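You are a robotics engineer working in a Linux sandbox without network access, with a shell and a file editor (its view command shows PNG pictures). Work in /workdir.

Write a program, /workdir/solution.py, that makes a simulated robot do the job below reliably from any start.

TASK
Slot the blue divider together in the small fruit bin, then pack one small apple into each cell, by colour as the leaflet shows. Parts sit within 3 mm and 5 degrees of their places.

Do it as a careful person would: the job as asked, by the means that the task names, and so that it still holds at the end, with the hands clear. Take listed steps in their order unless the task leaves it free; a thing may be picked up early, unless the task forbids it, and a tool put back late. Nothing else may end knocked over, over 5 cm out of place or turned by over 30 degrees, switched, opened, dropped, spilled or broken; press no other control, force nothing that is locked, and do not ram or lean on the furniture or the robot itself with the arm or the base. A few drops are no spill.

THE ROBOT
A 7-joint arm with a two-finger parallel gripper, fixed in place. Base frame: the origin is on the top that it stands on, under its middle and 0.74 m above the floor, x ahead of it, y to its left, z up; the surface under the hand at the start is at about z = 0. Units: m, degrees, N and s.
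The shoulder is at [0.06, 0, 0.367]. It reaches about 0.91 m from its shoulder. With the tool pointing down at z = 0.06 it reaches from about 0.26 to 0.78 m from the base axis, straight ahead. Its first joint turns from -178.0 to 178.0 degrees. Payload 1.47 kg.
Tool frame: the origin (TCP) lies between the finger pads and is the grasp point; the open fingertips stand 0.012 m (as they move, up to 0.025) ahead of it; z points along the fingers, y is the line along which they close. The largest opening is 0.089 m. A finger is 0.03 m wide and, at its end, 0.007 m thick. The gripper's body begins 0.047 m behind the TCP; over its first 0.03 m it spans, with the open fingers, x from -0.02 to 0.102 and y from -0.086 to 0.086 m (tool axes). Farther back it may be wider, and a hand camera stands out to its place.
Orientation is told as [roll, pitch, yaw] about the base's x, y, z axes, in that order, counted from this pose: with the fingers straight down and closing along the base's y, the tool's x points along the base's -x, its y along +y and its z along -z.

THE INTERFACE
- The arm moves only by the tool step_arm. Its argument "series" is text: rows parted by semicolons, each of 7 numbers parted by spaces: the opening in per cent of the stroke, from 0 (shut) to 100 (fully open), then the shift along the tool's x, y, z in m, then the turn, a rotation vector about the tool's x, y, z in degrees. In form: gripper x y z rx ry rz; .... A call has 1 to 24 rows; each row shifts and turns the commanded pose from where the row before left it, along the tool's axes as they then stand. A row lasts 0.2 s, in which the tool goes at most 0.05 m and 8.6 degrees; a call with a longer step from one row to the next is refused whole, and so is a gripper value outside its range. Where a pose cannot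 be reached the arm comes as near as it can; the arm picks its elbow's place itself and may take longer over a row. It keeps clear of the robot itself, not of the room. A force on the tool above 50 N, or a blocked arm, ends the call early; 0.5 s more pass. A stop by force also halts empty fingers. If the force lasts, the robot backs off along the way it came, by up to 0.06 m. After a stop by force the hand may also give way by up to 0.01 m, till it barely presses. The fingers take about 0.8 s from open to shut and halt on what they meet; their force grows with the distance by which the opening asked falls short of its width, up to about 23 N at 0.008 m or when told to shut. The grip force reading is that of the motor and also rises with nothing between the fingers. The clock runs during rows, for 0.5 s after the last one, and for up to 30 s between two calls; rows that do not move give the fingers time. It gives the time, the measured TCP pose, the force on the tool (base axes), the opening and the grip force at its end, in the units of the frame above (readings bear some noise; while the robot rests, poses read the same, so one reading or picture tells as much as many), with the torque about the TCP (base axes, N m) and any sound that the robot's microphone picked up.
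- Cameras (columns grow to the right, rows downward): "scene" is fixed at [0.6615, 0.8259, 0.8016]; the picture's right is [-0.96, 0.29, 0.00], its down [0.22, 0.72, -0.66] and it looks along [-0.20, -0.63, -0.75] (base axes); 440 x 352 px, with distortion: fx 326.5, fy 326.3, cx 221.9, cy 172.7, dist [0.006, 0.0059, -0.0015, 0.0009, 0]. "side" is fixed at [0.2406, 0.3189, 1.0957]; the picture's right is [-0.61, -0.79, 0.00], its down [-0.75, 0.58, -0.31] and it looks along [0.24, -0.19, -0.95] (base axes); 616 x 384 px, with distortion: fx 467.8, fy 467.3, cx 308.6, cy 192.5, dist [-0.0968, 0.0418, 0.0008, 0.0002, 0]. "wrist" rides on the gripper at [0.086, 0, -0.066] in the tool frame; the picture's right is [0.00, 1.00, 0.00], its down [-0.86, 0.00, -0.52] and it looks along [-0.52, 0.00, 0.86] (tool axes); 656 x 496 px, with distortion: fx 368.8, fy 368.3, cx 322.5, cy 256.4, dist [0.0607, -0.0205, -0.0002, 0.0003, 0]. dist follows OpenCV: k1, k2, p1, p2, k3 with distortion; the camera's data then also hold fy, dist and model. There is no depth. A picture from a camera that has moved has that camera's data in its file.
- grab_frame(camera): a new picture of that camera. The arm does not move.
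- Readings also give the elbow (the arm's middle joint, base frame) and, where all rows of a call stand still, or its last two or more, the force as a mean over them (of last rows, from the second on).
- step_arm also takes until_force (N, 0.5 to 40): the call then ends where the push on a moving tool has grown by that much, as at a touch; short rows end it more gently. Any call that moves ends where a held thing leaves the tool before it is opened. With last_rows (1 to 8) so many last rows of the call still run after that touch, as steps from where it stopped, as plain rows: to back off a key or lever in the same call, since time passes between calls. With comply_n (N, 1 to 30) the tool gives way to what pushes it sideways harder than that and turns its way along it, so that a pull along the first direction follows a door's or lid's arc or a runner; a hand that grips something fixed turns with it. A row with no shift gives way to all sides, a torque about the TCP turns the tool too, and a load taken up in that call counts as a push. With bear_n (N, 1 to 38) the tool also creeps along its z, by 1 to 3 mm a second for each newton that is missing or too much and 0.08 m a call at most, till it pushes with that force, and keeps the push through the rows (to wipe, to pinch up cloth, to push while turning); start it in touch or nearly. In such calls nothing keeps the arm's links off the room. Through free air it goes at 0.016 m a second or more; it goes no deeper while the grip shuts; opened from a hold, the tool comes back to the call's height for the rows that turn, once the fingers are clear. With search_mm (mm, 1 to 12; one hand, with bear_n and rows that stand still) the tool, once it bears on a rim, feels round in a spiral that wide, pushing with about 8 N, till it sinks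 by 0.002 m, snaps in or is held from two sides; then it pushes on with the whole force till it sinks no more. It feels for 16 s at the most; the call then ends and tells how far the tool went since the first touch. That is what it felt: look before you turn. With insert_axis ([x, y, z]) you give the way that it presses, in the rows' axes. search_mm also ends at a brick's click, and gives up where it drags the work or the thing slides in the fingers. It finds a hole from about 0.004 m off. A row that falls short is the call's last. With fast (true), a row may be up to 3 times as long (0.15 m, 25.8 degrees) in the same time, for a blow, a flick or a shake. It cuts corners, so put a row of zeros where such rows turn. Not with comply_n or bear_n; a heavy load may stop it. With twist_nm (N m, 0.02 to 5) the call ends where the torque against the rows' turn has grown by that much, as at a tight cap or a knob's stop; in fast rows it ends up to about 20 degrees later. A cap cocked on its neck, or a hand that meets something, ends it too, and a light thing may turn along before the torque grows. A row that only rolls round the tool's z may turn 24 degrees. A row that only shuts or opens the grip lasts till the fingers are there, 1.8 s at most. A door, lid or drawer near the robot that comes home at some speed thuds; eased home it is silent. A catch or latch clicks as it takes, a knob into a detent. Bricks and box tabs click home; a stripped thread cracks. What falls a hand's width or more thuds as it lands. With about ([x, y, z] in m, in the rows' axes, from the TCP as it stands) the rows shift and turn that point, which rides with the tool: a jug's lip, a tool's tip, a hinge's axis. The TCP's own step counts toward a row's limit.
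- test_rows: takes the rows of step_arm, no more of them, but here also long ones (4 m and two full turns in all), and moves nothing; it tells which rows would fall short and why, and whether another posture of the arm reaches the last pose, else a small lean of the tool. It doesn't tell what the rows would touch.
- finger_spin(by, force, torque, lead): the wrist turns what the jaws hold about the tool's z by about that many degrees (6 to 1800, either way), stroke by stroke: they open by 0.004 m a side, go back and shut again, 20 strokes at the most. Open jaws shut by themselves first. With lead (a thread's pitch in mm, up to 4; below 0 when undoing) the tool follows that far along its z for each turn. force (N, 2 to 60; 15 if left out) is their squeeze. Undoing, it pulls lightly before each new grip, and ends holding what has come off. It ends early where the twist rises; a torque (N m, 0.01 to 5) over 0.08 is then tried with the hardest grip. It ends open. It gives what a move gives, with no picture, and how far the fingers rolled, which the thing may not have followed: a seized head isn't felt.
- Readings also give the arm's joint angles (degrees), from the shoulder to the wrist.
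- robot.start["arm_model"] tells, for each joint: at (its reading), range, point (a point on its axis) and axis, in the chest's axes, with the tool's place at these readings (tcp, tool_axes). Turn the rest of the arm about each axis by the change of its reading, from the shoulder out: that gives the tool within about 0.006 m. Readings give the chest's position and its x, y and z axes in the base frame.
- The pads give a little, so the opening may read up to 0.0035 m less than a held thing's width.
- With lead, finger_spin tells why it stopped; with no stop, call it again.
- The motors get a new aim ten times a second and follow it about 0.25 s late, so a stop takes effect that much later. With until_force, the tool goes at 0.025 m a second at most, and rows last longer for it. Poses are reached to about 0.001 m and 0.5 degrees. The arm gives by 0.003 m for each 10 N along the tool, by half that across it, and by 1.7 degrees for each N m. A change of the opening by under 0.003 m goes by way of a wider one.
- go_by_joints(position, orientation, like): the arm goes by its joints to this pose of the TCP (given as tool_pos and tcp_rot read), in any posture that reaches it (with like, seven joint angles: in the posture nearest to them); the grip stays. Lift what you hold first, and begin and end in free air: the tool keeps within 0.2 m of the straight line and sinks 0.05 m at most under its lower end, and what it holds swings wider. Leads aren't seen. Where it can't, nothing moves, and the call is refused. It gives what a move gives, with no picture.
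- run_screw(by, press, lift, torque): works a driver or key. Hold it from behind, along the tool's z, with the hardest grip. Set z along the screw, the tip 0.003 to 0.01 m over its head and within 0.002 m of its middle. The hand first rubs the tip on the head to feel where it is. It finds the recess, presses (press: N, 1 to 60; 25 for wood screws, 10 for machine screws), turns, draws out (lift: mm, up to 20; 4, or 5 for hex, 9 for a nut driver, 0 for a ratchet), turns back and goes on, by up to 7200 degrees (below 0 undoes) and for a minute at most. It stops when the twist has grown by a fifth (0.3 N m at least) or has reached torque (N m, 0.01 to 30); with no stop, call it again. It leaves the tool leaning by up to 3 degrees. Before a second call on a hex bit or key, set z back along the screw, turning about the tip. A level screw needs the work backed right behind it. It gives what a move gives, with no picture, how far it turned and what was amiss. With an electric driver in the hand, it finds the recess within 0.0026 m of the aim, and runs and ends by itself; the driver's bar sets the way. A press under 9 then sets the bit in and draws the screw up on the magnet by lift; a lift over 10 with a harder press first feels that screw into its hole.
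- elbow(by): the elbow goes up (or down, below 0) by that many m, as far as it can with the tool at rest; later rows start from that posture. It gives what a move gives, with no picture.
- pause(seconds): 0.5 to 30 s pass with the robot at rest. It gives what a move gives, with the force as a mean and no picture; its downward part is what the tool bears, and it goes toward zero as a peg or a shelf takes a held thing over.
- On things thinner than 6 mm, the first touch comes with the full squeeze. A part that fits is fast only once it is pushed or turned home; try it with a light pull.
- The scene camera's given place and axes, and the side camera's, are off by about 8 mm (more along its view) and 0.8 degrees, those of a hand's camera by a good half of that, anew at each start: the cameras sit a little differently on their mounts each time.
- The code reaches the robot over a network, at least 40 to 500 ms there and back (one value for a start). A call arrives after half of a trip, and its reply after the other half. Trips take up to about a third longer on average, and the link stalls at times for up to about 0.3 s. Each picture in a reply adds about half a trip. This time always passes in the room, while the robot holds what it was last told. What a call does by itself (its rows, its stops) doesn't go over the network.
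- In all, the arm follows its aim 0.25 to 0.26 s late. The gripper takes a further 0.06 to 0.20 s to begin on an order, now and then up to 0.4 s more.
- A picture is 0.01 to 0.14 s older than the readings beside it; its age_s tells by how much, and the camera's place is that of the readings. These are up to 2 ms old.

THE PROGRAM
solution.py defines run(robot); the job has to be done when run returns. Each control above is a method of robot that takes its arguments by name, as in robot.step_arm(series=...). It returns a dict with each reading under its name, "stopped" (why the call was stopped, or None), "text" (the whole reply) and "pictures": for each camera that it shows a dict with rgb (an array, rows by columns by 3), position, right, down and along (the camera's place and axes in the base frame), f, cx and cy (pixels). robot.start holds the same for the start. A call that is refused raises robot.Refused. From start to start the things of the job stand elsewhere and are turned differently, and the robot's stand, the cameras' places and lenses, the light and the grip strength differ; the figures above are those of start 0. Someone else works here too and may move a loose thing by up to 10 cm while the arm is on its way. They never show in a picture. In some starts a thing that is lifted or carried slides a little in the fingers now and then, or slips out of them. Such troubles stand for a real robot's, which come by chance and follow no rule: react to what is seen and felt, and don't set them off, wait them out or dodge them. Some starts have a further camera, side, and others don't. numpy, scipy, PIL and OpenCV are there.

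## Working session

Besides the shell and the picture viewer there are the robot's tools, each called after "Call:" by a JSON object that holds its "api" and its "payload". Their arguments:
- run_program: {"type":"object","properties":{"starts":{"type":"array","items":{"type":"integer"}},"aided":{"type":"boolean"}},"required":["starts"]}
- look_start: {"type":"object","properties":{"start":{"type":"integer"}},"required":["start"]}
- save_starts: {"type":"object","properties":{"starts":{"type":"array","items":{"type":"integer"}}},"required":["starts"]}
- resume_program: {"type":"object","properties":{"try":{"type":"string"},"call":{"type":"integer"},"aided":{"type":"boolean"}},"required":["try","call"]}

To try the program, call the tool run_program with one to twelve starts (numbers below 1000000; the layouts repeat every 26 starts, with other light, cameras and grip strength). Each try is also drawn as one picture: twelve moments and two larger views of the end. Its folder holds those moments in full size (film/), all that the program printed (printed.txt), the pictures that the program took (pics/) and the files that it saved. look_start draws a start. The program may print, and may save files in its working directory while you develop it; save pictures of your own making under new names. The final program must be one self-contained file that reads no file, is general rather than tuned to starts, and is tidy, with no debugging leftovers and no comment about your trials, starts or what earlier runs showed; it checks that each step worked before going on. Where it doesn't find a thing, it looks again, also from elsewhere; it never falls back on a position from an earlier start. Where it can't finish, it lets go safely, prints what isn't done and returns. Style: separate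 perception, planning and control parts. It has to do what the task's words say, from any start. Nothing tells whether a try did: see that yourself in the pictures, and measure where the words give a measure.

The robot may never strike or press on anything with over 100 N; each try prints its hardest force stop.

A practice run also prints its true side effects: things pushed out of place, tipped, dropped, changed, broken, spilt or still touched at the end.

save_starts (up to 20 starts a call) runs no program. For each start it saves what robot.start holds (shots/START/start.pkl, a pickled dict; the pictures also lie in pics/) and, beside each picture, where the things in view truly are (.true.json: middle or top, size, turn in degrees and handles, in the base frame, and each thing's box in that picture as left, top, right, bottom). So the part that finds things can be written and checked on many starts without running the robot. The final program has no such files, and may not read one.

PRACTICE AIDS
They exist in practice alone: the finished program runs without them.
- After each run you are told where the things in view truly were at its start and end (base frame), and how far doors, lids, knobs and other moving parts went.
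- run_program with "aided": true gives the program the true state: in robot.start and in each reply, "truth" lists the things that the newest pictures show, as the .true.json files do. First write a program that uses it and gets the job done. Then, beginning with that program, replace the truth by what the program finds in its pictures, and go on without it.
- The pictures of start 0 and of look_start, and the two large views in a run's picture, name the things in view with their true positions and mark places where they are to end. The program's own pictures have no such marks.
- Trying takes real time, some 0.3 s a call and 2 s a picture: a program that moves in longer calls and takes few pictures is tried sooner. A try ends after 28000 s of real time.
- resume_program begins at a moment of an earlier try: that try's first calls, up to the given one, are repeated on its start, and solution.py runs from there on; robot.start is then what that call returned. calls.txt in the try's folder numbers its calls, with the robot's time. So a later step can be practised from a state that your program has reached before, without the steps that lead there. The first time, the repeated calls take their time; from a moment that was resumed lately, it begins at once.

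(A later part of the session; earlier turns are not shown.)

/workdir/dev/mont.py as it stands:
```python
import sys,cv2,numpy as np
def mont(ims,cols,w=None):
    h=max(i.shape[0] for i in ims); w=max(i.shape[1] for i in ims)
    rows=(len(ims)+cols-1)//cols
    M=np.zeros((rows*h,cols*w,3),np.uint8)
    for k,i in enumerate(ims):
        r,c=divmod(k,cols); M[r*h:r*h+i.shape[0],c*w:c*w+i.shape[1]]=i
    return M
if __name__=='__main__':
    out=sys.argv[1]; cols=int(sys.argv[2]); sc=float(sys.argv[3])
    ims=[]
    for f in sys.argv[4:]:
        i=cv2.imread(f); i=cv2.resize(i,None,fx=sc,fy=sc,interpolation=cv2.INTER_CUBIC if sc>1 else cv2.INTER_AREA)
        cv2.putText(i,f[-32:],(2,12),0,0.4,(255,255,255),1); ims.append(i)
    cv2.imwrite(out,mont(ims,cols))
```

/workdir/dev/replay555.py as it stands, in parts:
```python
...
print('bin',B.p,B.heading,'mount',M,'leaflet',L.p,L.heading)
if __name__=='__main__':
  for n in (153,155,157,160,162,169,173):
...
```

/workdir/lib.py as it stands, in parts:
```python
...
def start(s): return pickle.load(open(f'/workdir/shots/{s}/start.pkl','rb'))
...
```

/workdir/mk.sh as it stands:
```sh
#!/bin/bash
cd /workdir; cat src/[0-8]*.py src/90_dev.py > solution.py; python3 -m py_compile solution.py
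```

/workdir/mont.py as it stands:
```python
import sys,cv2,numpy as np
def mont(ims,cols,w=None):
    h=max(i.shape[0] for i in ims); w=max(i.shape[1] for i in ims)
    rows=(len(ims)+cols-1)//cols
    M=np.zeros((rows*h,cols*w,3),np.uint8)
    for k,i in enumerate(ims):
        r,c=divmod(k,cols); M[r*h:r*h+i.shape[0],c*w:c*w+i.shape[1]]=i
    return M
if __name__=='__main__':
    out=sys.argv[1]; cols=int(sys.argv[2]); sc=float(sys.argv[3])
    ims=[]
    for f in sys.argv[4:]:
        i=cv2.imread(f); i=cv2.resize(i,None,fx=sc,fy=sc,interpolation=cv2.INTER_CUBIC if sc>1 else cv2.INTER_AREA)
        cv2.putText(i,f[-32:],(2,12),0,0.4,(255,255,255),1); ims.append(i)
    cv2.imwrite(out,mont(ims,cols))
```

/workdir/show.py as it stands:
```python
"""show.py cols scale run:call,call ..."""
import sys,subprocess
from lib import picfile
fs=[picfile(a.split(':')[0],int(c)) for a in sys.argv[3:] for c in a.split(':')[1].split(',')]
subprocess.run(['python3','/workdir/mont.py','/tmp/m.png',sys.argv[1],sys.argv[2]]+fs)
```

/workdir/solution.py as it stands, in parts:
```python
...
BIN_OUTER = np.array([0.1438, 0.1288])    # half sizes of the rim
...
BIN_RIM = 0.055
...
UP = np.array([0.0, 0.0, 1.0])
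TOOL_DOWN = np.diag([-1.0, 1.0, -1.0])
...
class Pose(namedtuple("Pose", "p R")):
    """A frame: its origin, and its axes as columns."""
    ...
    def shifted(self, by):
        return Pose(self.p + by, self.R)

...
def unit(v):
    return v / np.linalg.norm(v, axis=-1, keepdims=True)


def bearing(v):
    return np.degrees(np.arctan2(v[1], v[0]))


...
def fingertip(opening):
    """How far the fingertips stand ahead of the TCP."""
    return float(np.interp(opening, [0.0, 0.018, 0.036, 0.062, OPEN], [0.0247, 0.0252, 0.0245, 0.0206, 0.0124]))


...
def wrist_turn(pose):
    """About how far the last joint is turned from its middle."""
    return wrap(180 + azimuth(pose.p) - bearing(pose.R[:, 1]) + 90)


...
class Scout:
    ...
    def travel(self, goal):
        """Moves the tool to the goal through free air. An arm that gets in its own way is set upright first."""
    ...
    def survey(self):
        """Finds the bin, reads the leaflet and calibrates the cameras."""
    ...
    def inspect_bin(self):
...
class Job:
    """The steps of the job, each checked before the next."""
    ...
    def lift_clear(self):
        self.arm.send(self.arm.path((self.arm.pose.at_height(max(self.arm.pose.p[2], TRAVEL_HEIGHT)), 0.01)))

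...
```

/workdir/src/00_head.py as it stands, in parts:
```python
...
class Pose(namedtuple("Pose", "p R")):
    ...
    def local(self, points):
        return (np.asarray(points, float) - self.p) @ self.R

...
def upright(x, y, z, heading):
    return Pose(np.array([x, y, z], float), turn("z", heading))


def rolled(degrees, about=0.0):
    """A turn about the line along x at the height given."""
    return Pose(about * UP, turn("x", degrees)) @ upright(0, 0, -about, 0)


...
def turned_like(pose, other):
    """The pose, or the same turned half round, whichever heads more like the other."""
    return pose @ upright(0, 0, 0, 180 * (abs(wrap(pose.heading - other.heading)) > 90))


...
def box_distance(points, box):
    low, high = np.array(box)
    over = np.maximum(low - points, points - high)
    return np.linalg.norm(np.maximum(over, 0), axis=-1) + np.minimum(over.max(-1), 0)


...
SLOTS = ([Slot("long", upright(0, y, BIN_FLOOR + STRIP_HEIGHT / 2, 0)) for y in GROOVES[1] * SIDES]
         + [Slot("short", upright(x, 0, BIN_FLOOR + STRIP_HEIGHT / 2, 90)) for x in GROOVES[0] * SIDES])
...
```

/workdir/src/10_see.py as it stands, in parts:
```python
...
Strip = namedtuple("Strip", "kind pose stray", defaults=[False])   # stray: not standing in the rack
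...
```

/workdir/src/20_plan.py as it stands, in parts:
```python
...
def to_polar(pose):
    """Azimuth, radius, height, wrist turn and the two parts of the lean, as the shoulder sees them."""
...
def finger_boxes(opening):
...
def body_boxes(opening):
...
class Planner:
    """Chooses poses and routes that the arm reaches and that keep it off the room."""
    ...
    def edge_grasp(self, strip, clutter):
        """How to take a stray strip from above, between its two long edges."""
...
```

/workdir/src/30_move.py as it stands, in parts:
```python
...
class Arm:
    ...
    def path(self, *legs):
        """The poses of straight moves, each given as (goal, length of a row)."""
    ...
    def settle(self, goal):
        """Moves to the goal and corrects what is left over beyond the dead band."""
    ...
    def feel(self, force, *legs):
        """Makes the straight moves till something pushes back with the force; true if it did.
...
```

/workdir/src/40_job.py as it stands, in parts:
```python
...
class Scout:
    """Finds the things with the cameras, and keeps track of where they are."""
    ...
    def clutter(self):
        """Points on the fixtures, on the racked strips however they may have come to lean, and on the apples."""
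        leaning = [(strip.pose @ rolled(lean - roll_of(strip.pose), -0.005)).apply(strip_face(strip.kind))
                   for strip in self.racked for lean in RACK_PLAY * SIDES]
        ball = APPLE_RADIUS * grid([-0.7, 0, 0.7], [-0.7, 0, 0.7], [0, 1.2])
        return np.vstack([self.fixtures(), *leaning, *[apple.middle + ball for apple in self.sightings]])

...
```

View /tmp/m.png

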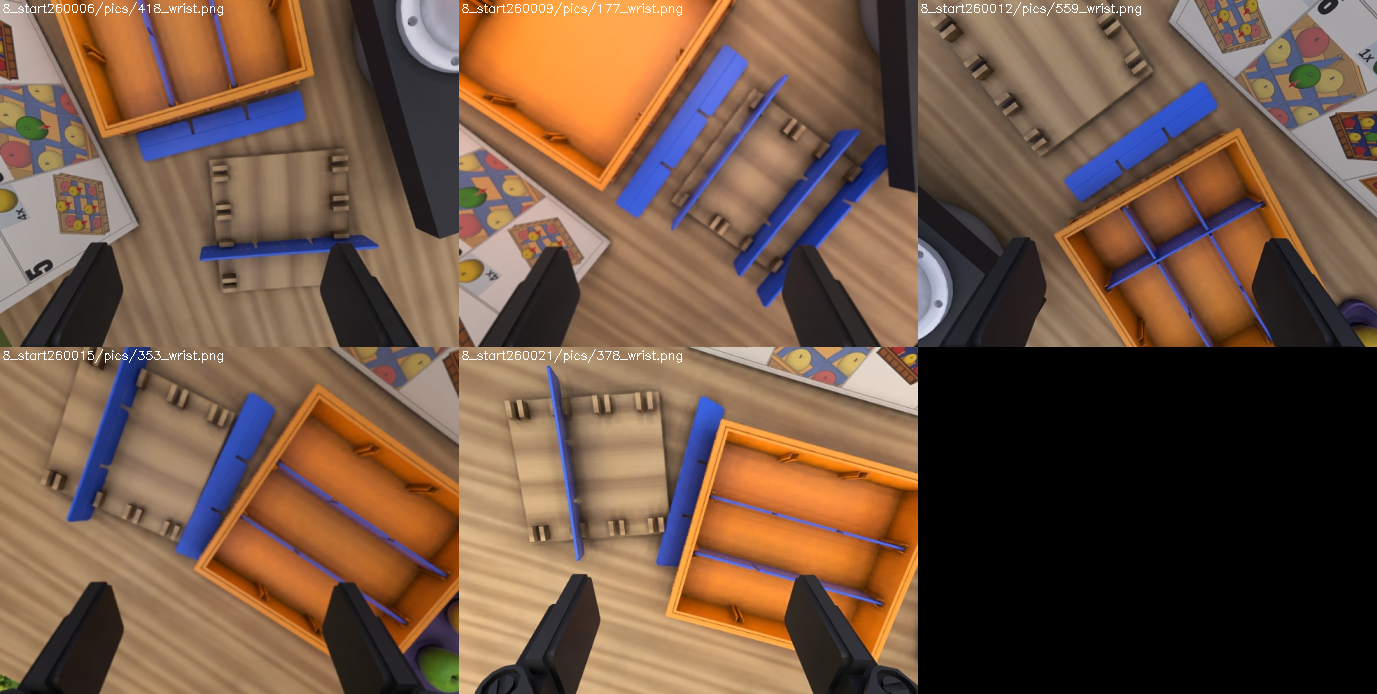

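```bash
cd /workdir && sed -n 1,44p src/20_plan.py; sed -n 84,166p src/20_plan.py; sed -n 219,262p src/20_plan.py; sed -n 303,324p src/20_plan.py; sed -n 469,481p src/20_plan.py; grep -n "^PLATE\|^BIN_\|^RACK_\|^STRIP_\|^LEAFLET" src/00_head.py; grep -n "def bin_surface" -A12 src/00_head.py;  grep -n "def rack_slot" -A8 src/00_head.py
```

```text
# ======================================================================================
# Planning
# ======================================================================================

SHOULDER = np.array([0.06, 0.0])
OPEN = 0.089
CAMERA_PLACE = np.array([0.086, 0.0, -0.066])
TRAVEL_HEIGHT = 0.14
MARGIN = 0.010

STRIP_GRIP_DEPTH = 0.024      # how far the fingertips reach down a strip
STRIP_OPENING = 0.034
APPLE_IN_HAND = 0.013         # how far an apple's middle is ahead of the TCP
APPLE_OPENING = 0.070
CELL_OPENING = 0.058


class Grasp(namedtuple("Grasp", "pose in_hand opening bend", defaults=[np.zeros(3)])):
    """How to take a thing: the tool's pose, the thing's pose in the tool, the opening, and the
    shift that the thing needs before it can go straight up."""

    @property
    def near(self):
        """The pose on the way in that is just clear of the thing."""
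        return self.pose.shifted(-0.045 * self.pose.R[:, 2])

    @property
    def high(self):
        return self.near.at_height(self.pose.p[2] + 0.09)

    @property
    def lift(self):
        return way_up(self.bend)

    @property
    def poses(self):
        return [self.pose, self.near, self.high, *[self.pose.shifted(by) for by in self.lift[::2]]]


def fingertip(opening):
    """How far the fingertips stand ahead of the TCP."""
    return float(np.interp(opening, [0.0, 0.018, 0.036, 0.062, OPEN], [0.0247, 0.0252, 0.0245, 0.0206, 0.0124]))




def way_up(bend):
    """Shifts that lead a thing out of its place, the last one clear of everything."""
    return np.array([bend, [*bend[:2], 0.045], [*bend[:2], 0.095 + bend[2] / 2]])


def polyline(corners):
    """Points along straight lines from the origin through the corners."""
    return np.vstack([np.linspace(a, b, 5) for a, b in zip([np.zeros(3), *corners], corners)])


def finger_boxes(opening):
    tip, half = fingertip(opening), opening / 2
    parts = [(0.015, 0.0066, tip - 0.042, tip),                   # plate
             (0.0075, 0.0137, tip - 0.042, tip - 0.0085),         # rib on its back
             (0.018, 0.020, -0.047, tip - 0.042)]                 # knuckle
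    return ([((-x, half, z0), (x, half + thick, z1)) for x, thick, z0, z1 in parts]
            + [((-x, -half - thick, z0), (x, -half, z1)) for x, thick, z0, z1 in parts])


def body_boxes(opening):
    span = float(np.interp(opening, [0.0, 0.034, OPEN], [0.045, 0.053, 0.087]))
    return [((-0.020, -span, -0.085), (0.020, span, -0.047)),     # linkage
            ((-0.040, -0.065, -0.160), (0.040, 0.065, -0.075)),   # housing
            ((0.068, -0.020, -0.105), (0.104, 0.020, -0.055)),    # camera
            ((0.040, -0.020, -0.160), (0.122, 0.020, -0.082)),    # its back and bracket
            ((-0.075, -0.030, -0.170), (-0.040, 0.030, -0.090)),  # box on the other side
            ((-0.050, -0.050, -0.300), (0.050, 0.050, -0.160))]   # wrist


def box_points(boxes):
    return np.vstack([grid(*[np.linspace(a, b, 2 + int((b - a) / 0.04)) for a, b in zip(*box)]) for box in boxes])


@functools.lru_cache
def finger_edges(opening):
    return np.vstack([grid(*np.array([low, high]).T[:2], np.linspace(low[2], high[2], 12))
                      for low, high in finger_boxes(opening)])


def finger_room(pose, opening, cell):
    """How far the fingers keep from the walls of a cell, with the tool's pose in the bin's frame."""
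    points, gaps = pose.apply(finger_edges(opening)), []
    for axis, side in itertools.product((0, 1), SIDES):
        if cell[axis] == side:
            wall, top = BIN_INNER[axis], BIN_RIM
        else:
            wall, top = (2 * side * cell[axis] + 1) * GROOVES[axis] - STRIP_THICKNESS / 2, BIN_FLOOR + STRIP_HEIGHT
        gaps.append(np.maximum(wall - side * points[:, axis], points[:, 2] - top).min())
    return min(gaps)


def hand_room(poses, opening, clutter):
    """How far the hand keeps from the table and from the clutter's points in all of the poses.

    The space between the fingers counts as a part of the hand.
    """
    clutter = clutter[np.linalg.norm(clutter - poses[0].p, axis=1) < 0.16]
    points = np.vstack([pose.local(clutter) for pose in poses] + [[9, 9, 9]])
    between = ((-0.015, -opening / 2, -0.047), (0.015, opening / 2, fingertip(opening) - 0.008))
    gaps = [box_distance(points, box).min() for box in finger_boxes(opening) + body_boxes(opening) + [between]]
    return min(*gaps, poses[0].apply(finger_edges(opening))[:, 2].min())


def strip_hold(offset=0.0, lean=0.0):
    """The pose in the tool of a strip that is held by its top edge, off its middle and leaning along it."""
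    reach = STRIP_GRIP_DEPTH / 2
    hand = Pose(np.array([offset, 0, reach]), turn("y", lean) @ TOOL_DOWN) @ upright(0, 0, reach - fingertip(0), 0)
    return hand.inverse() @ upright(0, 0, STRIP_GRIP_DEPTH - STRIP_HEIGHT / 2, 0)


def between_posts(in_hand):
    """Whether fingers that hold a strip so keep clear of the rack's posts, even if they lean across it."""
    along, _, up = in_hand.local(finger_edges(0)).T
    return np.abs(along[up + STRIP_HEIGHT / 2 < RACK_POST_HEIGHT + 0.01]).max() < RACK_POSTS[0] - 0.004


def corner_chords(bin_pose):
    """Frames on the bin's rim whose x runs across a corner and whose y points out of the bin."""
    return [bin_pose @ upright(*sides * (BIN_INNER - 0.04), BIN_RIM, bearing(sides) - 90)
            for sides in grid(SIDES, SIDES)]

    def __init__(self, start):
        self.kinematics = Kinematics(start)
        self.leaflet = None
        self.leaflet_margin = 0.0
        self.tried = []

    def room_distance(self, points):
        distance = np.minimum.reduce([box_distance(points, box) for box in (PLATE, POLE, COLUMN)])
        return np.minimum(distance, self.leaflet_distance(points))

    def leaflet_distance(self, points):
        """How far the points keep from the leaflet and from the unseen room behind it."""
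        lean = np.radians(LEAFLET_LEAN)
        top = LEAFLET_SHEET * np.cos(lean)
        if self.leaflet is None:
            return np.maximum(points[..., 2] - top, 0.45 - np.hypot(points[..., 0], points[..., 1]))
        x, y, z = np.moveaxis(self.leaflet.local(points), -1, 0)
        sides = [np.abs(x) - LEAFLET_WIDTH / 2, z - top, y - LEAFLET_DEPTH, z * np.sin(lean) - y * np.cos(lean)]
        return np.minimum(np.maximum.reduce(sides) - self.leaflet_margin, LEAFLET_DEPTH - 0.05 - y)

    def room_corners(self):
        corners = grid(*np.array(PLATE).T)
        if self.leaflet is None:
            return corners
        sheet = grid(LEAFLET_WIDTH * np.array([-0.5, 0.5]), np.linspace(0, LEAFLET_SHEET, 12))
        return np.vstack([corners, self.leaflet.apply(on_sheet(sheet))])

    def clearance(self, poses, opening, load=None, travelling=False, floor=LOW_THINGS):
        """For each pose, how far the hand, its load and the forearm keep from things; -1 if out of reach."""
        _, reached, joints = self.kinematics.solve(poses)
        fingers, body = box_points(finger_boxes(opening)), box_points(body_boxes(opening))
        corners = self.room_corners()
        corners = np.array([pose.local(corners) for pose in poses])
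        if load is not None:
            fingers = np.vstack([fingers, load])
        fingers, body = (np.array([pose.apply(part) for pose in poses]) for part in (fingers, body))
        forearm = joints[:, 4:5] + np.linspace(0, 1, 6)[:, None] * (joints[:, 3:4] - joints[:, 4:5])
        gaps = [self.room_distance(fingers), self.room_distance(body), self.leaflet_distance(forearm) - 0.06,
                forearm[..., 2] - 0.06 - LOW_THINGS, body[..., 2] - floor + MARGIN]
        gaps += [box_distance(corners, box) for box in finger_boxes(opening) + body_boxes(opening)]
        if travelling:
            gaps.append(fingers[..., 2] - LOW_THINGS)
        return np.where(reached, np.min([gap.min(1) for gap in gaps], axis=0), -1.0)

        return self.clearance([Pose(*pair) for pair in zip(places, axes)], OPEN, travelling=True).min() > MARGIN

    def cheapest(self, purpose, options, opening, load=None, travelling=False, margin=MARGIN, floor=LOW_THINGS):
        """Of (cost, poses, result) options, the result of the cheapest whose poses are all clear."""
        options = sorted(options, key=lambda option: option[0])
        for first in range(0, len(options), 60):
            batch = options[first:first + 60]
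            gaps = self.clearance([pose for _, poses, _ in batch for pose in poses], opening, load, travelling, floor)
            parts = np.split(gaps, np.cumsum([len(poses) for _, poses, _ in batch])[:-1])
            for part, (_, _, result) in zip(parts, batch):
                if part.min() >= margin:
                    return result
        raise OutOfReach("no way to %s was found" % purpose)

    @staticmethod
    def can(plan, *arguments):
        try:
            plan(*arguments)
        except OutOfReach:
            return False
        return True

    def pressing(self, edge):
        """The tool's pose with the shut fingertips on a frame's origin, across its x."""
        options = []
        for quarter_turn, lean in itertools.product((90, -90), range(-30, 31, 10)):
            R = edge.R @ turn("y", lean) @ turn("z", quarter_turn) @ TOOL_DOWN
            pose = Pose(edge.p - fingertip(0) * R[:, 2] + 0.007 * abs(np.sin(np.radians(lean))) * UP, R)
            options.append((abs(lean) + 0.02 * abs(wrist_turn(pose)), [pose, pose.shifted(0.05 * UP)], pose))
        return self.cheapest("press on it", options, 0.0, floor=0.02)

    def dragging(self, spot, shift):
        """The tool's pose with the shut fingertips on the spot, their narrow sides facing along the shift."""
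        return self.pressing(upright(*spot, bearing(shift) + 90))

22:BIN_OUTER = np.array([0.1438, 0.1288])    # half sizes of the rim
23:BIN_INNER = np.array([0.1322, 0.1172])
24:BIN_RIM = 0.055
25:BIN_FLOOR = 0.005
30:STRIP_LENGTH = {"long": 0.262, "short": 0.232}
31:STRIP_HEIGHT = 0.040
32:STRIP_THICKNESS = 0.003
33:STRIP_CHAMFER = (0.003, 0.005)
35:RACK_FLOOR = 0.010
36:RACK_POSTS, RACK_POST_HEIGHT = (0.07, 0.09), 0.016       # they hold a strip this far from its middle
37:RACK_PLAY = 11                            # how far it can lean between them
47:LEAFLET_WIDTH, LEAFLET_SHEET, LEAFLET_DEPTH, LEAFLET_LEAN = 0.420, 0.308, 0.199, 30.7
55:PLATE = ((-0.140, -0.126, 0.068), (0.140, 0.217, 0.102))      # the arm stands on it
178:def bin_surface():
179-    """Points all over the bin's floor, the inner and outer faces of its walls and the ribs of its grooves."""
180-    along, heights = np.linspace(-1, 1, 45), np.linspace(BIN_FLOOR, BIN_RIM, 6)
181-    floor = grid(along * BIN_INNER[0], along * BIN_INNER[1], [BIN_FLOOR])
182-    square = np.vstack([grid(along, SIDES, heights), grid(SIDES, along, heights)])
183-    ribs = [slot.pose.apply(grid((STRIP_LENGTH[slot.kind] / 2 - 0.007) * SIDES, 0.005 * SIDES, [-0.02, 0, 0.02]))
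184-            for slot in SLOTS]
185-    return np.vstack([floor, square * [*BIN_INNER, 1], square * [*BIN_OUTER, 1], *ribs])
186-
187-
188-def rack_slot():
189-    """Points on the rack's floor and posts round a strip that stands in it, in the strip's frame."""
190-    floor = grid(np.linspace(-0.095, 0.095, 33), np.linspace(-0.024, 0.024, 9), [0])
188:def rack_slot():
189-    """Points on the rack's floor and posts round a strip that stands in it, in the strip's frame."""
190-    floor = grid(np.linspace(-0.095, 0.095, 33), np.linspace(-0.024, 0.024, 9), [0])
191-    along = np.outer(SIDES, np.linspace(*RACK_POSTS, 3)).ravel()
192-    posts = grid(along, np.linspace(-0.01, 0.01, 5), [RACK_POST_HEIGHT / 2, RACK_POST_HEIGHT])
193-    return np.vstack([floor, posts]) - STRIP_HEIGHT / 2 * UP
194-
195-
196-def on_sheet(places):
```

```bash
cd /workdir && sed -n '/^\[71 /,/^\[112 /p' runs/048_start260000/log.txt | grep -v "joints\|thread\|strips \|known" | cut -c1-200; grep -E "touched|gripped" runs/048_start260012/log.txt | tail -11 | cut -c1-120
```

```text
[71 111s] bin moved [-0.2495 -0.0681  0.    ] -0.04
[79 119s]   stray fit long [0.5818 0.2105 0.036 ] -41.9 pitch 12.6 roll 90.4 [0.0736 0.2986 1.2654] [0.2241 0.462 ] [1.0, 1.0, 1.0]
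[85 139s] gripped strip 0.0427 [54.8461 -0.     14.7584] polar [26.778   0.5422  0.0637 68.6685 11.7893  4.6039]
[90 146s] BIN NOT THERE
[112 178s] bin moved [ 12.7925 -25.4197   0.    ] -0.44
[272 423s] gripped strip 0.003 [ 0.1922  0.     20.3385] polar [-26.8908   0.286    0.0895 -15.7716  -1.8949   3.3189]
[321 502s] gripped strip 0.0029 [ 0.5399  0.     19.7551] polar [22.9433  0.3135  0.0506 30.3269  0.      0.    ]
[347 544s] touched [ -0.1548  -0.4271 -12.3503   0.       0.1214  -0.2727]
[368 577s] touched [ -0.3537  -0.4523 -12.538   -0.2975   0.2239  -0.0063]
[387 609s] touched [  0.1273  -0.3798 -12.6919  -0.0255  -0.0059  -0.2046]
[414 658s] touched [ -0.461   -0.3733 -13.3078   0.1097  -0.1543  -0.0267]
[435 696s] touched [ -0.0932   0.0706 -13.1942   0.0385  -0.0834  -0.3797]
[455 732s] touched [ -0.0851   0.0033 -12.6759   0.0374  -0.2307  -0.1033]
[475 770s] touched [ -1.6963  -0.1977 -14.4433   0.069   -0.0613   0.085 ]
[495 807s] touched [  0.459   -0.7638 -11.4328  -0.0978   0.1045  -0.0059]
[516 843s] touched [ -0.7277  -0.8557 -12.4103  -0.0274   0.0713  -0.1988]
```

```bash
cd /workdir && grep -h "gripped strip" runs/0[34]*/log.txt | awk '$5>0.012{print $5}' | sort | uniq -c | tr '\n' ' '; echo; grep -h "touched" runs/0[34]*/log.txt | grep -v 260012 | sed 's/\[ */[/g' | awk '{printf "%.1f ", $6}'; echo; ls shots | head -40 | tr '\n' ' '; cat > dev/gap.py <<'EOF'
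import sys,time; sys.path.insert(0,'/workdir')
from lib import *
import lib
class FakeRobot: start=start(0)
def leaflet_from(mid,yaw):
    return upright(*mid,0,yaw)@upright(0,-0.1025,0,0)
def scene(binp,leaf,rack,left,filled):
    pl=Planner(FakeRobot.start); pl.leaflet=leaflet_from(leaf[:2],leaf[2]); pl.leaflet_margin=0.002
    sc=Scout(FakeRobot,None,pl); sc.bin=turned_like(upright(binp[0],binp[1],0,binp[2]),pl.leaflet)
    kinds=['long','short','long','short']
    sc.rack_slots=[upright(x,y,0.03,rack[1]) for x,y in rack[0]]
    sc.racked=[Strip(kinds[i],sc.rack_slots[i]) for i in left]; sc.filled_slots=list(SLOTS[:filled])
    return sc,pl
def stray(kind,x,y,z,h,roll): return Strip(kind,upright(x,y,z,h)@rolled(roll),True)
CASES={
 6:(scene((0.304,-0.15,-95),(0.572,-0.103,-89),([(.303,.253),(.287,.202),(.271,.15),(.256,.098)],-17),[1],2),stray('short',.3097,.0166,.0018,-6.9,90)),
 9:(scene((0.451,-0.032,-137),(0.695,0.134,-53),([(.199,.266),(.236,.227),(.273,.187),(.31,.148)],43),[0,1,3],0),stray('long',.363,.1122,.0018,43.2,89)),
 12:(scene((0.289,-0.248,-103),(0.595,-0.186,-85),([(.355,.175),(.348,.122),(.341,.068),(.335,.014)],-7),[],3),stray('short',.3481,-.0707,.0018,171.4,88.5)),
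 15:(scene((0.583,0.12,-135),(0.80,-0.115,-135),([(.798,.409),(.767,.365),(.735,.321),(.704,.277)],-36),[1],2),stray('short',.6914,.2534,.007,141.7,73)),
 21:(scene((0.503,0.073,-135),(0.72,-0.16,-135),([(.765,.339),(.742,.29),(.72,.241),(.697,.193)],-25),[1],2),stray('short',.643,.1554,.0114,135.2,57.8)),
}
if __name__=='__main__':
    (sc,pl),s=CASES[12]; C=sc.clutter(); t=time.time()
    g=pl.edge_grasp(s,C); print(time.time()-t, s.pose.local(g.pose.p), to_polar(g.pose), g.opening)
    clear=g.pose@upright(0,0,-0.008,0)
    print('in bin frame',sc.bin.local(clear.p), 'in rack slot',sc.rack_slots[3].local(clear.p))
    for b in finger_boxes(g.opening)+body_boxes(g.opening):
        d=box_distance(clear.local(C),b); print(np.round(b,3).tolist(),round(d.min()*1000,1),C[d.argmin()])
EOF
python3 dev/gap.py; for s in 15 21; do grep "] bin \[" runs/048_start2600$s/log.txt | cut -c1-200; done; python3 show.py 3 0.6 048_start260000:79,85,86
```

```text
      1 0.0207       1 0.0372       1 0.0373       2 0.0374       1 0.0381       1 0.0394       1 0.0396       5 0.0399       5 0.04       1 0.0401       2 0.0402       2 0.0427       1 0.0429 
-18.0 -3.4 -2.8 -12.4 -12.5 -12.7 -13.3 -13.2 -12.7 -14.4 -11.4 -12.4 -5.5 -5.4 
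0 1 10 1000 1001 1002 1003 1004 1005 1006 1007 1008 1009 1010 1011 1012 1013 1014 1015 1016 1017 1018 1019 11 12 13 14 15 16 17 18 19 2 20 21 22 23 24 25 26 2.130513906478882 [-0.0893  0.0195  0.0005] [-12.5885   0.3856   0.0213  -3.9885   1.3911 -19.9516] 0.0490648238439459
in bin frame [-0.1927  0.104   0.0288] in rack slot [ 0.1098 -0.0849 -0.0012]
[[-0.015, 0.025, -0.019], [0.015, 0.031, 0.023]] 16.4 [ 0.4069 -0.1276  0.035 ]
[[-0.008, 0.025, -0.019], [0.008, 0.038, 0.014]] 9.7 [ 0.4126 -0.129   0.045 ]
[[-0.018, 0.025, -0.047], [0.018, 0.045, -0.019]] 2.5 [ 0.4012 -0.1263  0.055 ]
[[-0.015, -0.031, -0.019], [0.015, -0.025, 0.023]] 30.1 [ 0.4264 -0.0214  0.01  ]
[[-0.008, -0.038, -0.019], [0.008, -0.025, 0.014]] 26.5 [ 0.4264 -0.0214  0.01  ]
[[-0.018, -0.045, -0.047], [0.018, -0.025, -0.019]] 33.3 [ 0.4231 -0.0069  0.026 ]
[[-0.02, -0.062, -0.085], [0.02, 0.062, -0.047]] 11.1 [ 0.3914 -0.136   0.055 ]
[[-0.04, -0.065, -0.16], [0.04, 0.065, -0.075]] 30.7 [ 0.367  -0.1184  0.055 ]
[[0.068, -0.02, -0.105], [0.104, 0.02, -0.055]] 62.4 [ 0.4468 -0.1369  0.055 ]
[[0.04, -0.02, -0.16], [0.122, 0.02, -0.082]] 71.0 [ 0.4354 -0.1342  0.055 ]
[[-0.075, -0.03, -0.17], [-0.04, 0.03, -0.09]] 34.6 [ 0.3271 -0.1092  0.055 ]
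[[-0.05, -0.05, -0.3], [0.05, 0.05, -0.16]] 107.0 [ 0.3271 -0.1092  0.055 ]
[24 36s] bin [ 0.5828  0.1205 -0.0002] -135.37674718298348 [ 0.0011 -0.0005 -0.0005 -0.2551 -0.044  -0.0517] leaflet [ 0.8201 -0.0479  0.    ] ryrygyryr ['red', 'yellow', 'green']
[25 43s] bin [0.5033 0.0728 0.0001] -134.81872619276407 [-0.0047  0.0019 -0.0101  0.3901  0.4388 -0.1641] leaflet [ 0.7248 -0.143   0.    ] ryrygyryr ['red', 'yellow', 'green']
```

View /tmp/m.png

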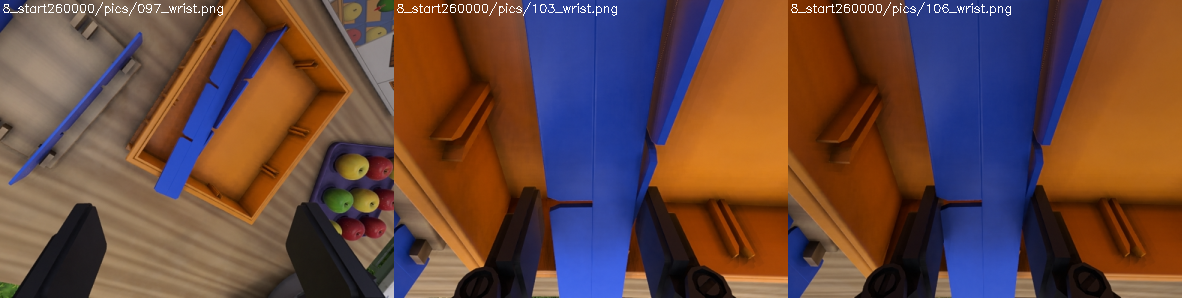

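```bash
cd /workdir && cat > dev/profile.py <<'EOF'

def _profile(self):
    self.scout.survey()
    for opening in (0.0, 0.049, 0.07):
        for d in (0.010, 0.016, 0.019, 0.022, 0.025, 0.028, 0.032, 0.038):
            self.scout.inspect_bin()
            B = self.scout.bin
            outs = [(B.R[:, a] * s, BIN_OUTER[a]) for a in (0, 1) for s in (-1, 1)]
            out, half = min(outs, key=lambda o: o[0] @ unit(B.p))
            tip = B.p + out * (half + d + opening / 2)
            poses = [upright(*tip[:2], 0.002 + fingertip(opening), bearing(out) + q) @ Pose(np.zeros(3), TOOL_DOWN) for q in (90, -90)]
            goal = min(poses, key=lambda p: abs(wrist_turn(p)))
            self.arm.opening = opening
            self.scout.travel(goal.shifted(0.12 * UP))
            self.arm.settle(goal.shifted(0.06 * UP))
            hit = self.arm.feel(1.0, (goal, 0.002))
            print("opening", opening, "d", d, "hit", bool(hit), "rim above tip mm %.1f" % (1000 * (BIN_RIM - (self.arm.pose.p[2] - fingertip(opening)))), "force", np.round(self.arm.wrench[0], 1))
            self.lift_clear()
Job.do = _profile
EOF
./mk.sh && cat dev/profile.py >> solution.py && python3 -m py_compile solution.py; sed -n 1,115p src/30_move.py | grep -A14 "def feel"
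```

```text
    def feel(self, force, *legs):
        """Makes the straight moves till something pushes back with the force; true if it did.

        A touch counts once it is felt twice at the same place.
        """
        poses, touch = self.path(*legs), None
        while not self.send(poses, until_force=force):
            if touch is not None and np.linalg.norm(self.pose.p - touch) < 0.002:
                return True
            touch = self.pose.p
            passed = np.argmin([np.linalg.norm(pose.p - touch) for pose in poses])
            poses = poses[min(passed + 1, len(poses) - 1):]
        if np.linalg.norm(self.pose.p - poses[-1].p) > 0.006:
            raise Setback("the arm fell short of its goal")
        return False
```

Call:
{"api": "run_program", "payload": {"starts": [260015]}}

```text
start 260015: the program ran to its end; ended at 401 s after 231 calls; force stops 0; side effects: none; picture: runs/049_start260015/film.png
truly, at the start (base frame, m): small fruit bin middle [0.584, 0.12, 0.028], turned -135.0 degrees; long divider strip middle [0.798, 0.409, 0.03], turned -36.0 degrees; short divider strip middle [0.767, 0.365, 0.03], turned -36.0 degrees; long divider strip middle [0.735, 0.321, 0.03], turned -36.0 degrees; short divider strip middle [0.704, 0.277, 0.03], turned -36.0 degrees; small apple middle [0.312, 0.054, 0.03], turned 54.0 degrees; small apple middle [0.265, -0.012, 0.029], turned 121.0 degrees; small apple middle [0.219, -0.076, 0.029], turned -172.0 degrees; small apple middle [0.377, 0.008, 0.029], turned -105.0 degrees; small apple middle [0.33, -0.057, 0.03], turned -38.0 degrees; small apple middle [0.282, -0.123, 0.029], turned 29.0 degrees; small apple middle [0.441, -0.041, 0.03], turned 96.0 degrees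; small apple middle [0.395, -0.106, 0.029], turned 163.0 degrees; small apple middle [0.348, -0.169, 0.03], turned -130.0 degrees; apple tray middle [0.33, -0.058, 0.007], turned -126.0 degrees
truly, at the end (base frame, m): small fruit bin middle [0.584, 0.12, 0.028], turned -135.0 degrees; long divider strip middle [0.798, 0.409, 0.03], turned -36.0 degrees; short divider strip middle [0.767, 0.365, 0.03], turned -36.0 degrees; long divider strip middle [0.735, 0.321, 0.03], turned -36.0 degrees; short divider strip middle [0.704, 0.277, 0.03], turned -36.0 degrees; small apple middle [0.312, 0.054, 0.03], turned 54.0 degrees; small apple middle [0.266, -0.012, 0.029], turned 121.0 degrees; small apple middle [0.22, -0.076, 0.029], turned -172.0 degrees; small apple middle [0.378, 0.008, 0.029], turned -105.0 degrees; small apple middle [0.33, -0.057, 0.03], turned -38.0 degrees; small apple middle [0.282, -0.122, 0.029], turned 29.0 degrees; small apple middle [0.443, -0.04, 0.03], turned 98.0 degrees; small apple middle [0.396, -0.105, 0.029], turned 163.0 degrees; small apple middle [0.349, -0.169, 0.03], turned -130.0 degrees; apple tray middle [0.331, -0.058, 0.007], turned -126.0 degrees
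opening 0.0 d 0.01 hit True rim above tip mm 7.3 force [0.9 0.2 0.9]
opening 0.0 d 0.016 hit True rim above tip mm 42.7 force [ 0.1 -0.5 -0.2]
opening 0.0 d 0.019 hit True rim above tip mm 41.3 force [-0.1 -0.4  1.1]
opening 0.0 d 0.022 hit True rim above tip mm 41.4 force [-0.8  0.2  0.2]
opening 0.0 d 0.025 hit True rim above tip mm 41.4 force [0.4 0.  0.6]
opening 0.0 d 0.028 hit True rim above tip mm 41.3 force [-0.4 -0.5 -0.6]
opening 0.0 d 0.032 hit True rim above tip mm 41.4 force [-0.9 -0.8  0.4]
opening 0.0 d 0.038 hit True rim above tip mm 15.7 force [0.  0.8 0.4]
opening 0.049 d 0.01 hit True rim above tip mm -0.4 force [0.1 0.4 0.6]
opening 0.049 d 0.016 hit True rim above tip mm -0.2 force [0.3 0.1 1.3]
opening 0.049 d 0.019 hit True rim above tip mm -0.2 force [ 0.5 -0.7  1.8]
opening 0.049 d 0.022 hit True rim above tip mm -0.1 force [0.4 0.2 1.5]
opening 0.049 d 0.025 hit True rim above tip mm -0.1 force [ 0.2 -0.2  0.2]
opening 0.049 d 0.028 hit True rim above tip mm 0.1 force [-0.9 -0.7  0.8]
opening 0.049 d 0.032 hit True rim above tip mm 0.3 force [-0.7  0.1  0.4]
opening 0.049 d 0.038 hit True rim above tip mm 1.8 force [-0.3  0.6  1.1]
opening 0.07 d 0.01 hit True rim above tip mm -0.2 force [ 0.1 -0.7 -0.3]
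opening 0.07 d 0.016 hit True rim above tip mm 2.2 force [ 0.4 -0.6  0. ]
opening 0.07 d 0.019 hit True rim above tip mm 2.5 force [-0.3 -0.3  1.9]
opening 0.07 d 0.022 hit True rim above tip mm 7.0 force [-0.5  0.2  0.6]
opening 0.07 d 0.025 hit True rim above tip mm 16.4 force [ 0.1  0.4 -0.1]
opening 0.07 d 0.028 hit True rim above tip mm 40.8 force [ 0.6 -0.1 -0.1]
opening 0.07 d 0.032 hit True rim above tip mm 40.5 force [-0.8  0.6  1. ]
opening 0.07 d 0.038 hit True rim above tip mm 42.3 force [-0.1 -0.2  1.3]
The divider is in and the apples are packed.
```

```bash
cd /workdir && sed -i 's/out, half = min(outs, key=lambda o: o\[0\] @ unit(B.p))/out, half = min(outs, key=lambda o: o[0] @ self.planner.leaflet.R[:, 1])/; s/self.arm.feel(1.0,/self.arm.feel(1.5,/; s/for opening in (0.0, 0.049, 0.07)/for opening in (0.0, 0.049)/; s/, "force", np.round(self.arm.wrench\[0\], 1))/)/' dev/profile.py && ./mk.sh && cat dev/profile.py >> solution.py && python3 -m py_compile solution.py
```

```text
(no output)
```

Call:
{"api": "run_program", "payload": {"starts": [260015]}}

```text
start 260015: the program ran to its end; ended at 335 s after 170 calls; force stops 0; side effects: none; picture: runs/050_start260015/film.png
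truly, at the start (base frame, m): small fruit bin middle [0.584, 0.12, 0.028], turned -135.0 degrees; long divider strip middle [0.798, 0.409, 0.03], turned -36.0 degrees; short divider strip middle [0.767, 0.365, 0.03], turned -36.0 degrees; long divider strip middle [0.735, 0.321, 0.03], turned -36.0 degrees; short divider strip middle [0.704, 0.277, 0.03], turned -36.0 degrees; small apple middle [0.312, 0.054, 0.03], turned 54.0 degrees; small apple middle [0.265, -0.012, 0.029], turned 121.0 degrees; small apple middle [0.219, -0.076, 0.029], turned -172.0 degrees; small apple middle [0.377, 0.008, 0.029], turned -105.0 degrees; small apple middle [0.33, -0.057, 0.03], turned -38.0 degrees; small apple middle [0.282, -0.123, 0.029], turned 29.0 degrees; small apple middle [0.441, -0.041, 0.03], turned 96.0 degrees; small apple middle [0.395, -0.106, 0.029], turned 163.0 degrees; small apple middle [0.348, -0.169, 0.03], turned -130.0 degrees; apple tray middle [0.33, -0.058, 0.007], turned -126.0 degrees
truly, at the end (base frame, m): small fruit bin middle [0.584, 0.12, 0.028], turned -135.0 degrees; long divider strip middle [0.798, 0.409, 0.03], turned -36.0 degrees; short divider strip middle [0.767, 0.365, 0.03], turned -36.0 degrees; long divider strip middle [0.735, 0.321, 0.03], turned -36.0 degrees; short divider strip middle [0.704, 0.277, 0.03], turned -36.0 degrees; small apple middle [0.312, 0.054, 0.03], turned 54.0 degrees; small apple middle [0.265, -0.012, 0.029], turned 121.0 degrees; small apple middle [0.219, -0.076, 0.029], turned -172.0 degrees; small apple middle [0.377, 0.008, 0.029], turned -105.0 degrees; small apple middle [0.33, -0.057, 0.03], turned -38.0 degrees; small apple middle [0.282, -0.123, 0.029], turned 29.0 degrees; small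 apple middle [0.441, -0.041, 0.03], turned 96.0 degrees; small apple middle [0.395, -0.106, 0.029], turned 163.0 degrees; small apple middle [0.348, -0.169, 0.03], turned -130.0 degrees; apple tray middle [0.33, -0.058, 0.007], turned -126.0 degrees
opening 0.0 d 0.01 hit True rim above tip mm 7.3
opening 0.0 d 0.016 hit True rim above tip mm 43.2
opening 0.0 d 0.019 hit True rim above tip mm 46.0
opening 0.0 d 0.022 hit True rim above tip mm 49.1
opening 0.0 d 0.025 hit False rim above tip mm 52.5
opening 0.0 d 0.028 hit False rim above tip mm 53.4
opening 0.0 d 0.032 hit False rim above tip mm 53.2
opening 0.0 d 0.038 hit False rim above tip mm 53.1
opening 0.049 d 0.01 hit True rim above tip mm 6.5
opening 0.049 d 0.016 hit True rim above tip mm 41.3
opening 0.049 d 0.019 hit True rim above tip mm 45.0
opening 0.049 d 0.022 hit True rim above tip mm 48.1
opening 0.049 d 0.025 hit True rim above tip mm 52.0
opening 0.049 d 0.028 hit False rim above tip mm 51.9
opening 0.049 d 0.032 hit False rim above tip mm 52.8
opening 0.049 d 0.038 hit False rim above tip mm 52.9
The divider is in and the apples are packed.
```

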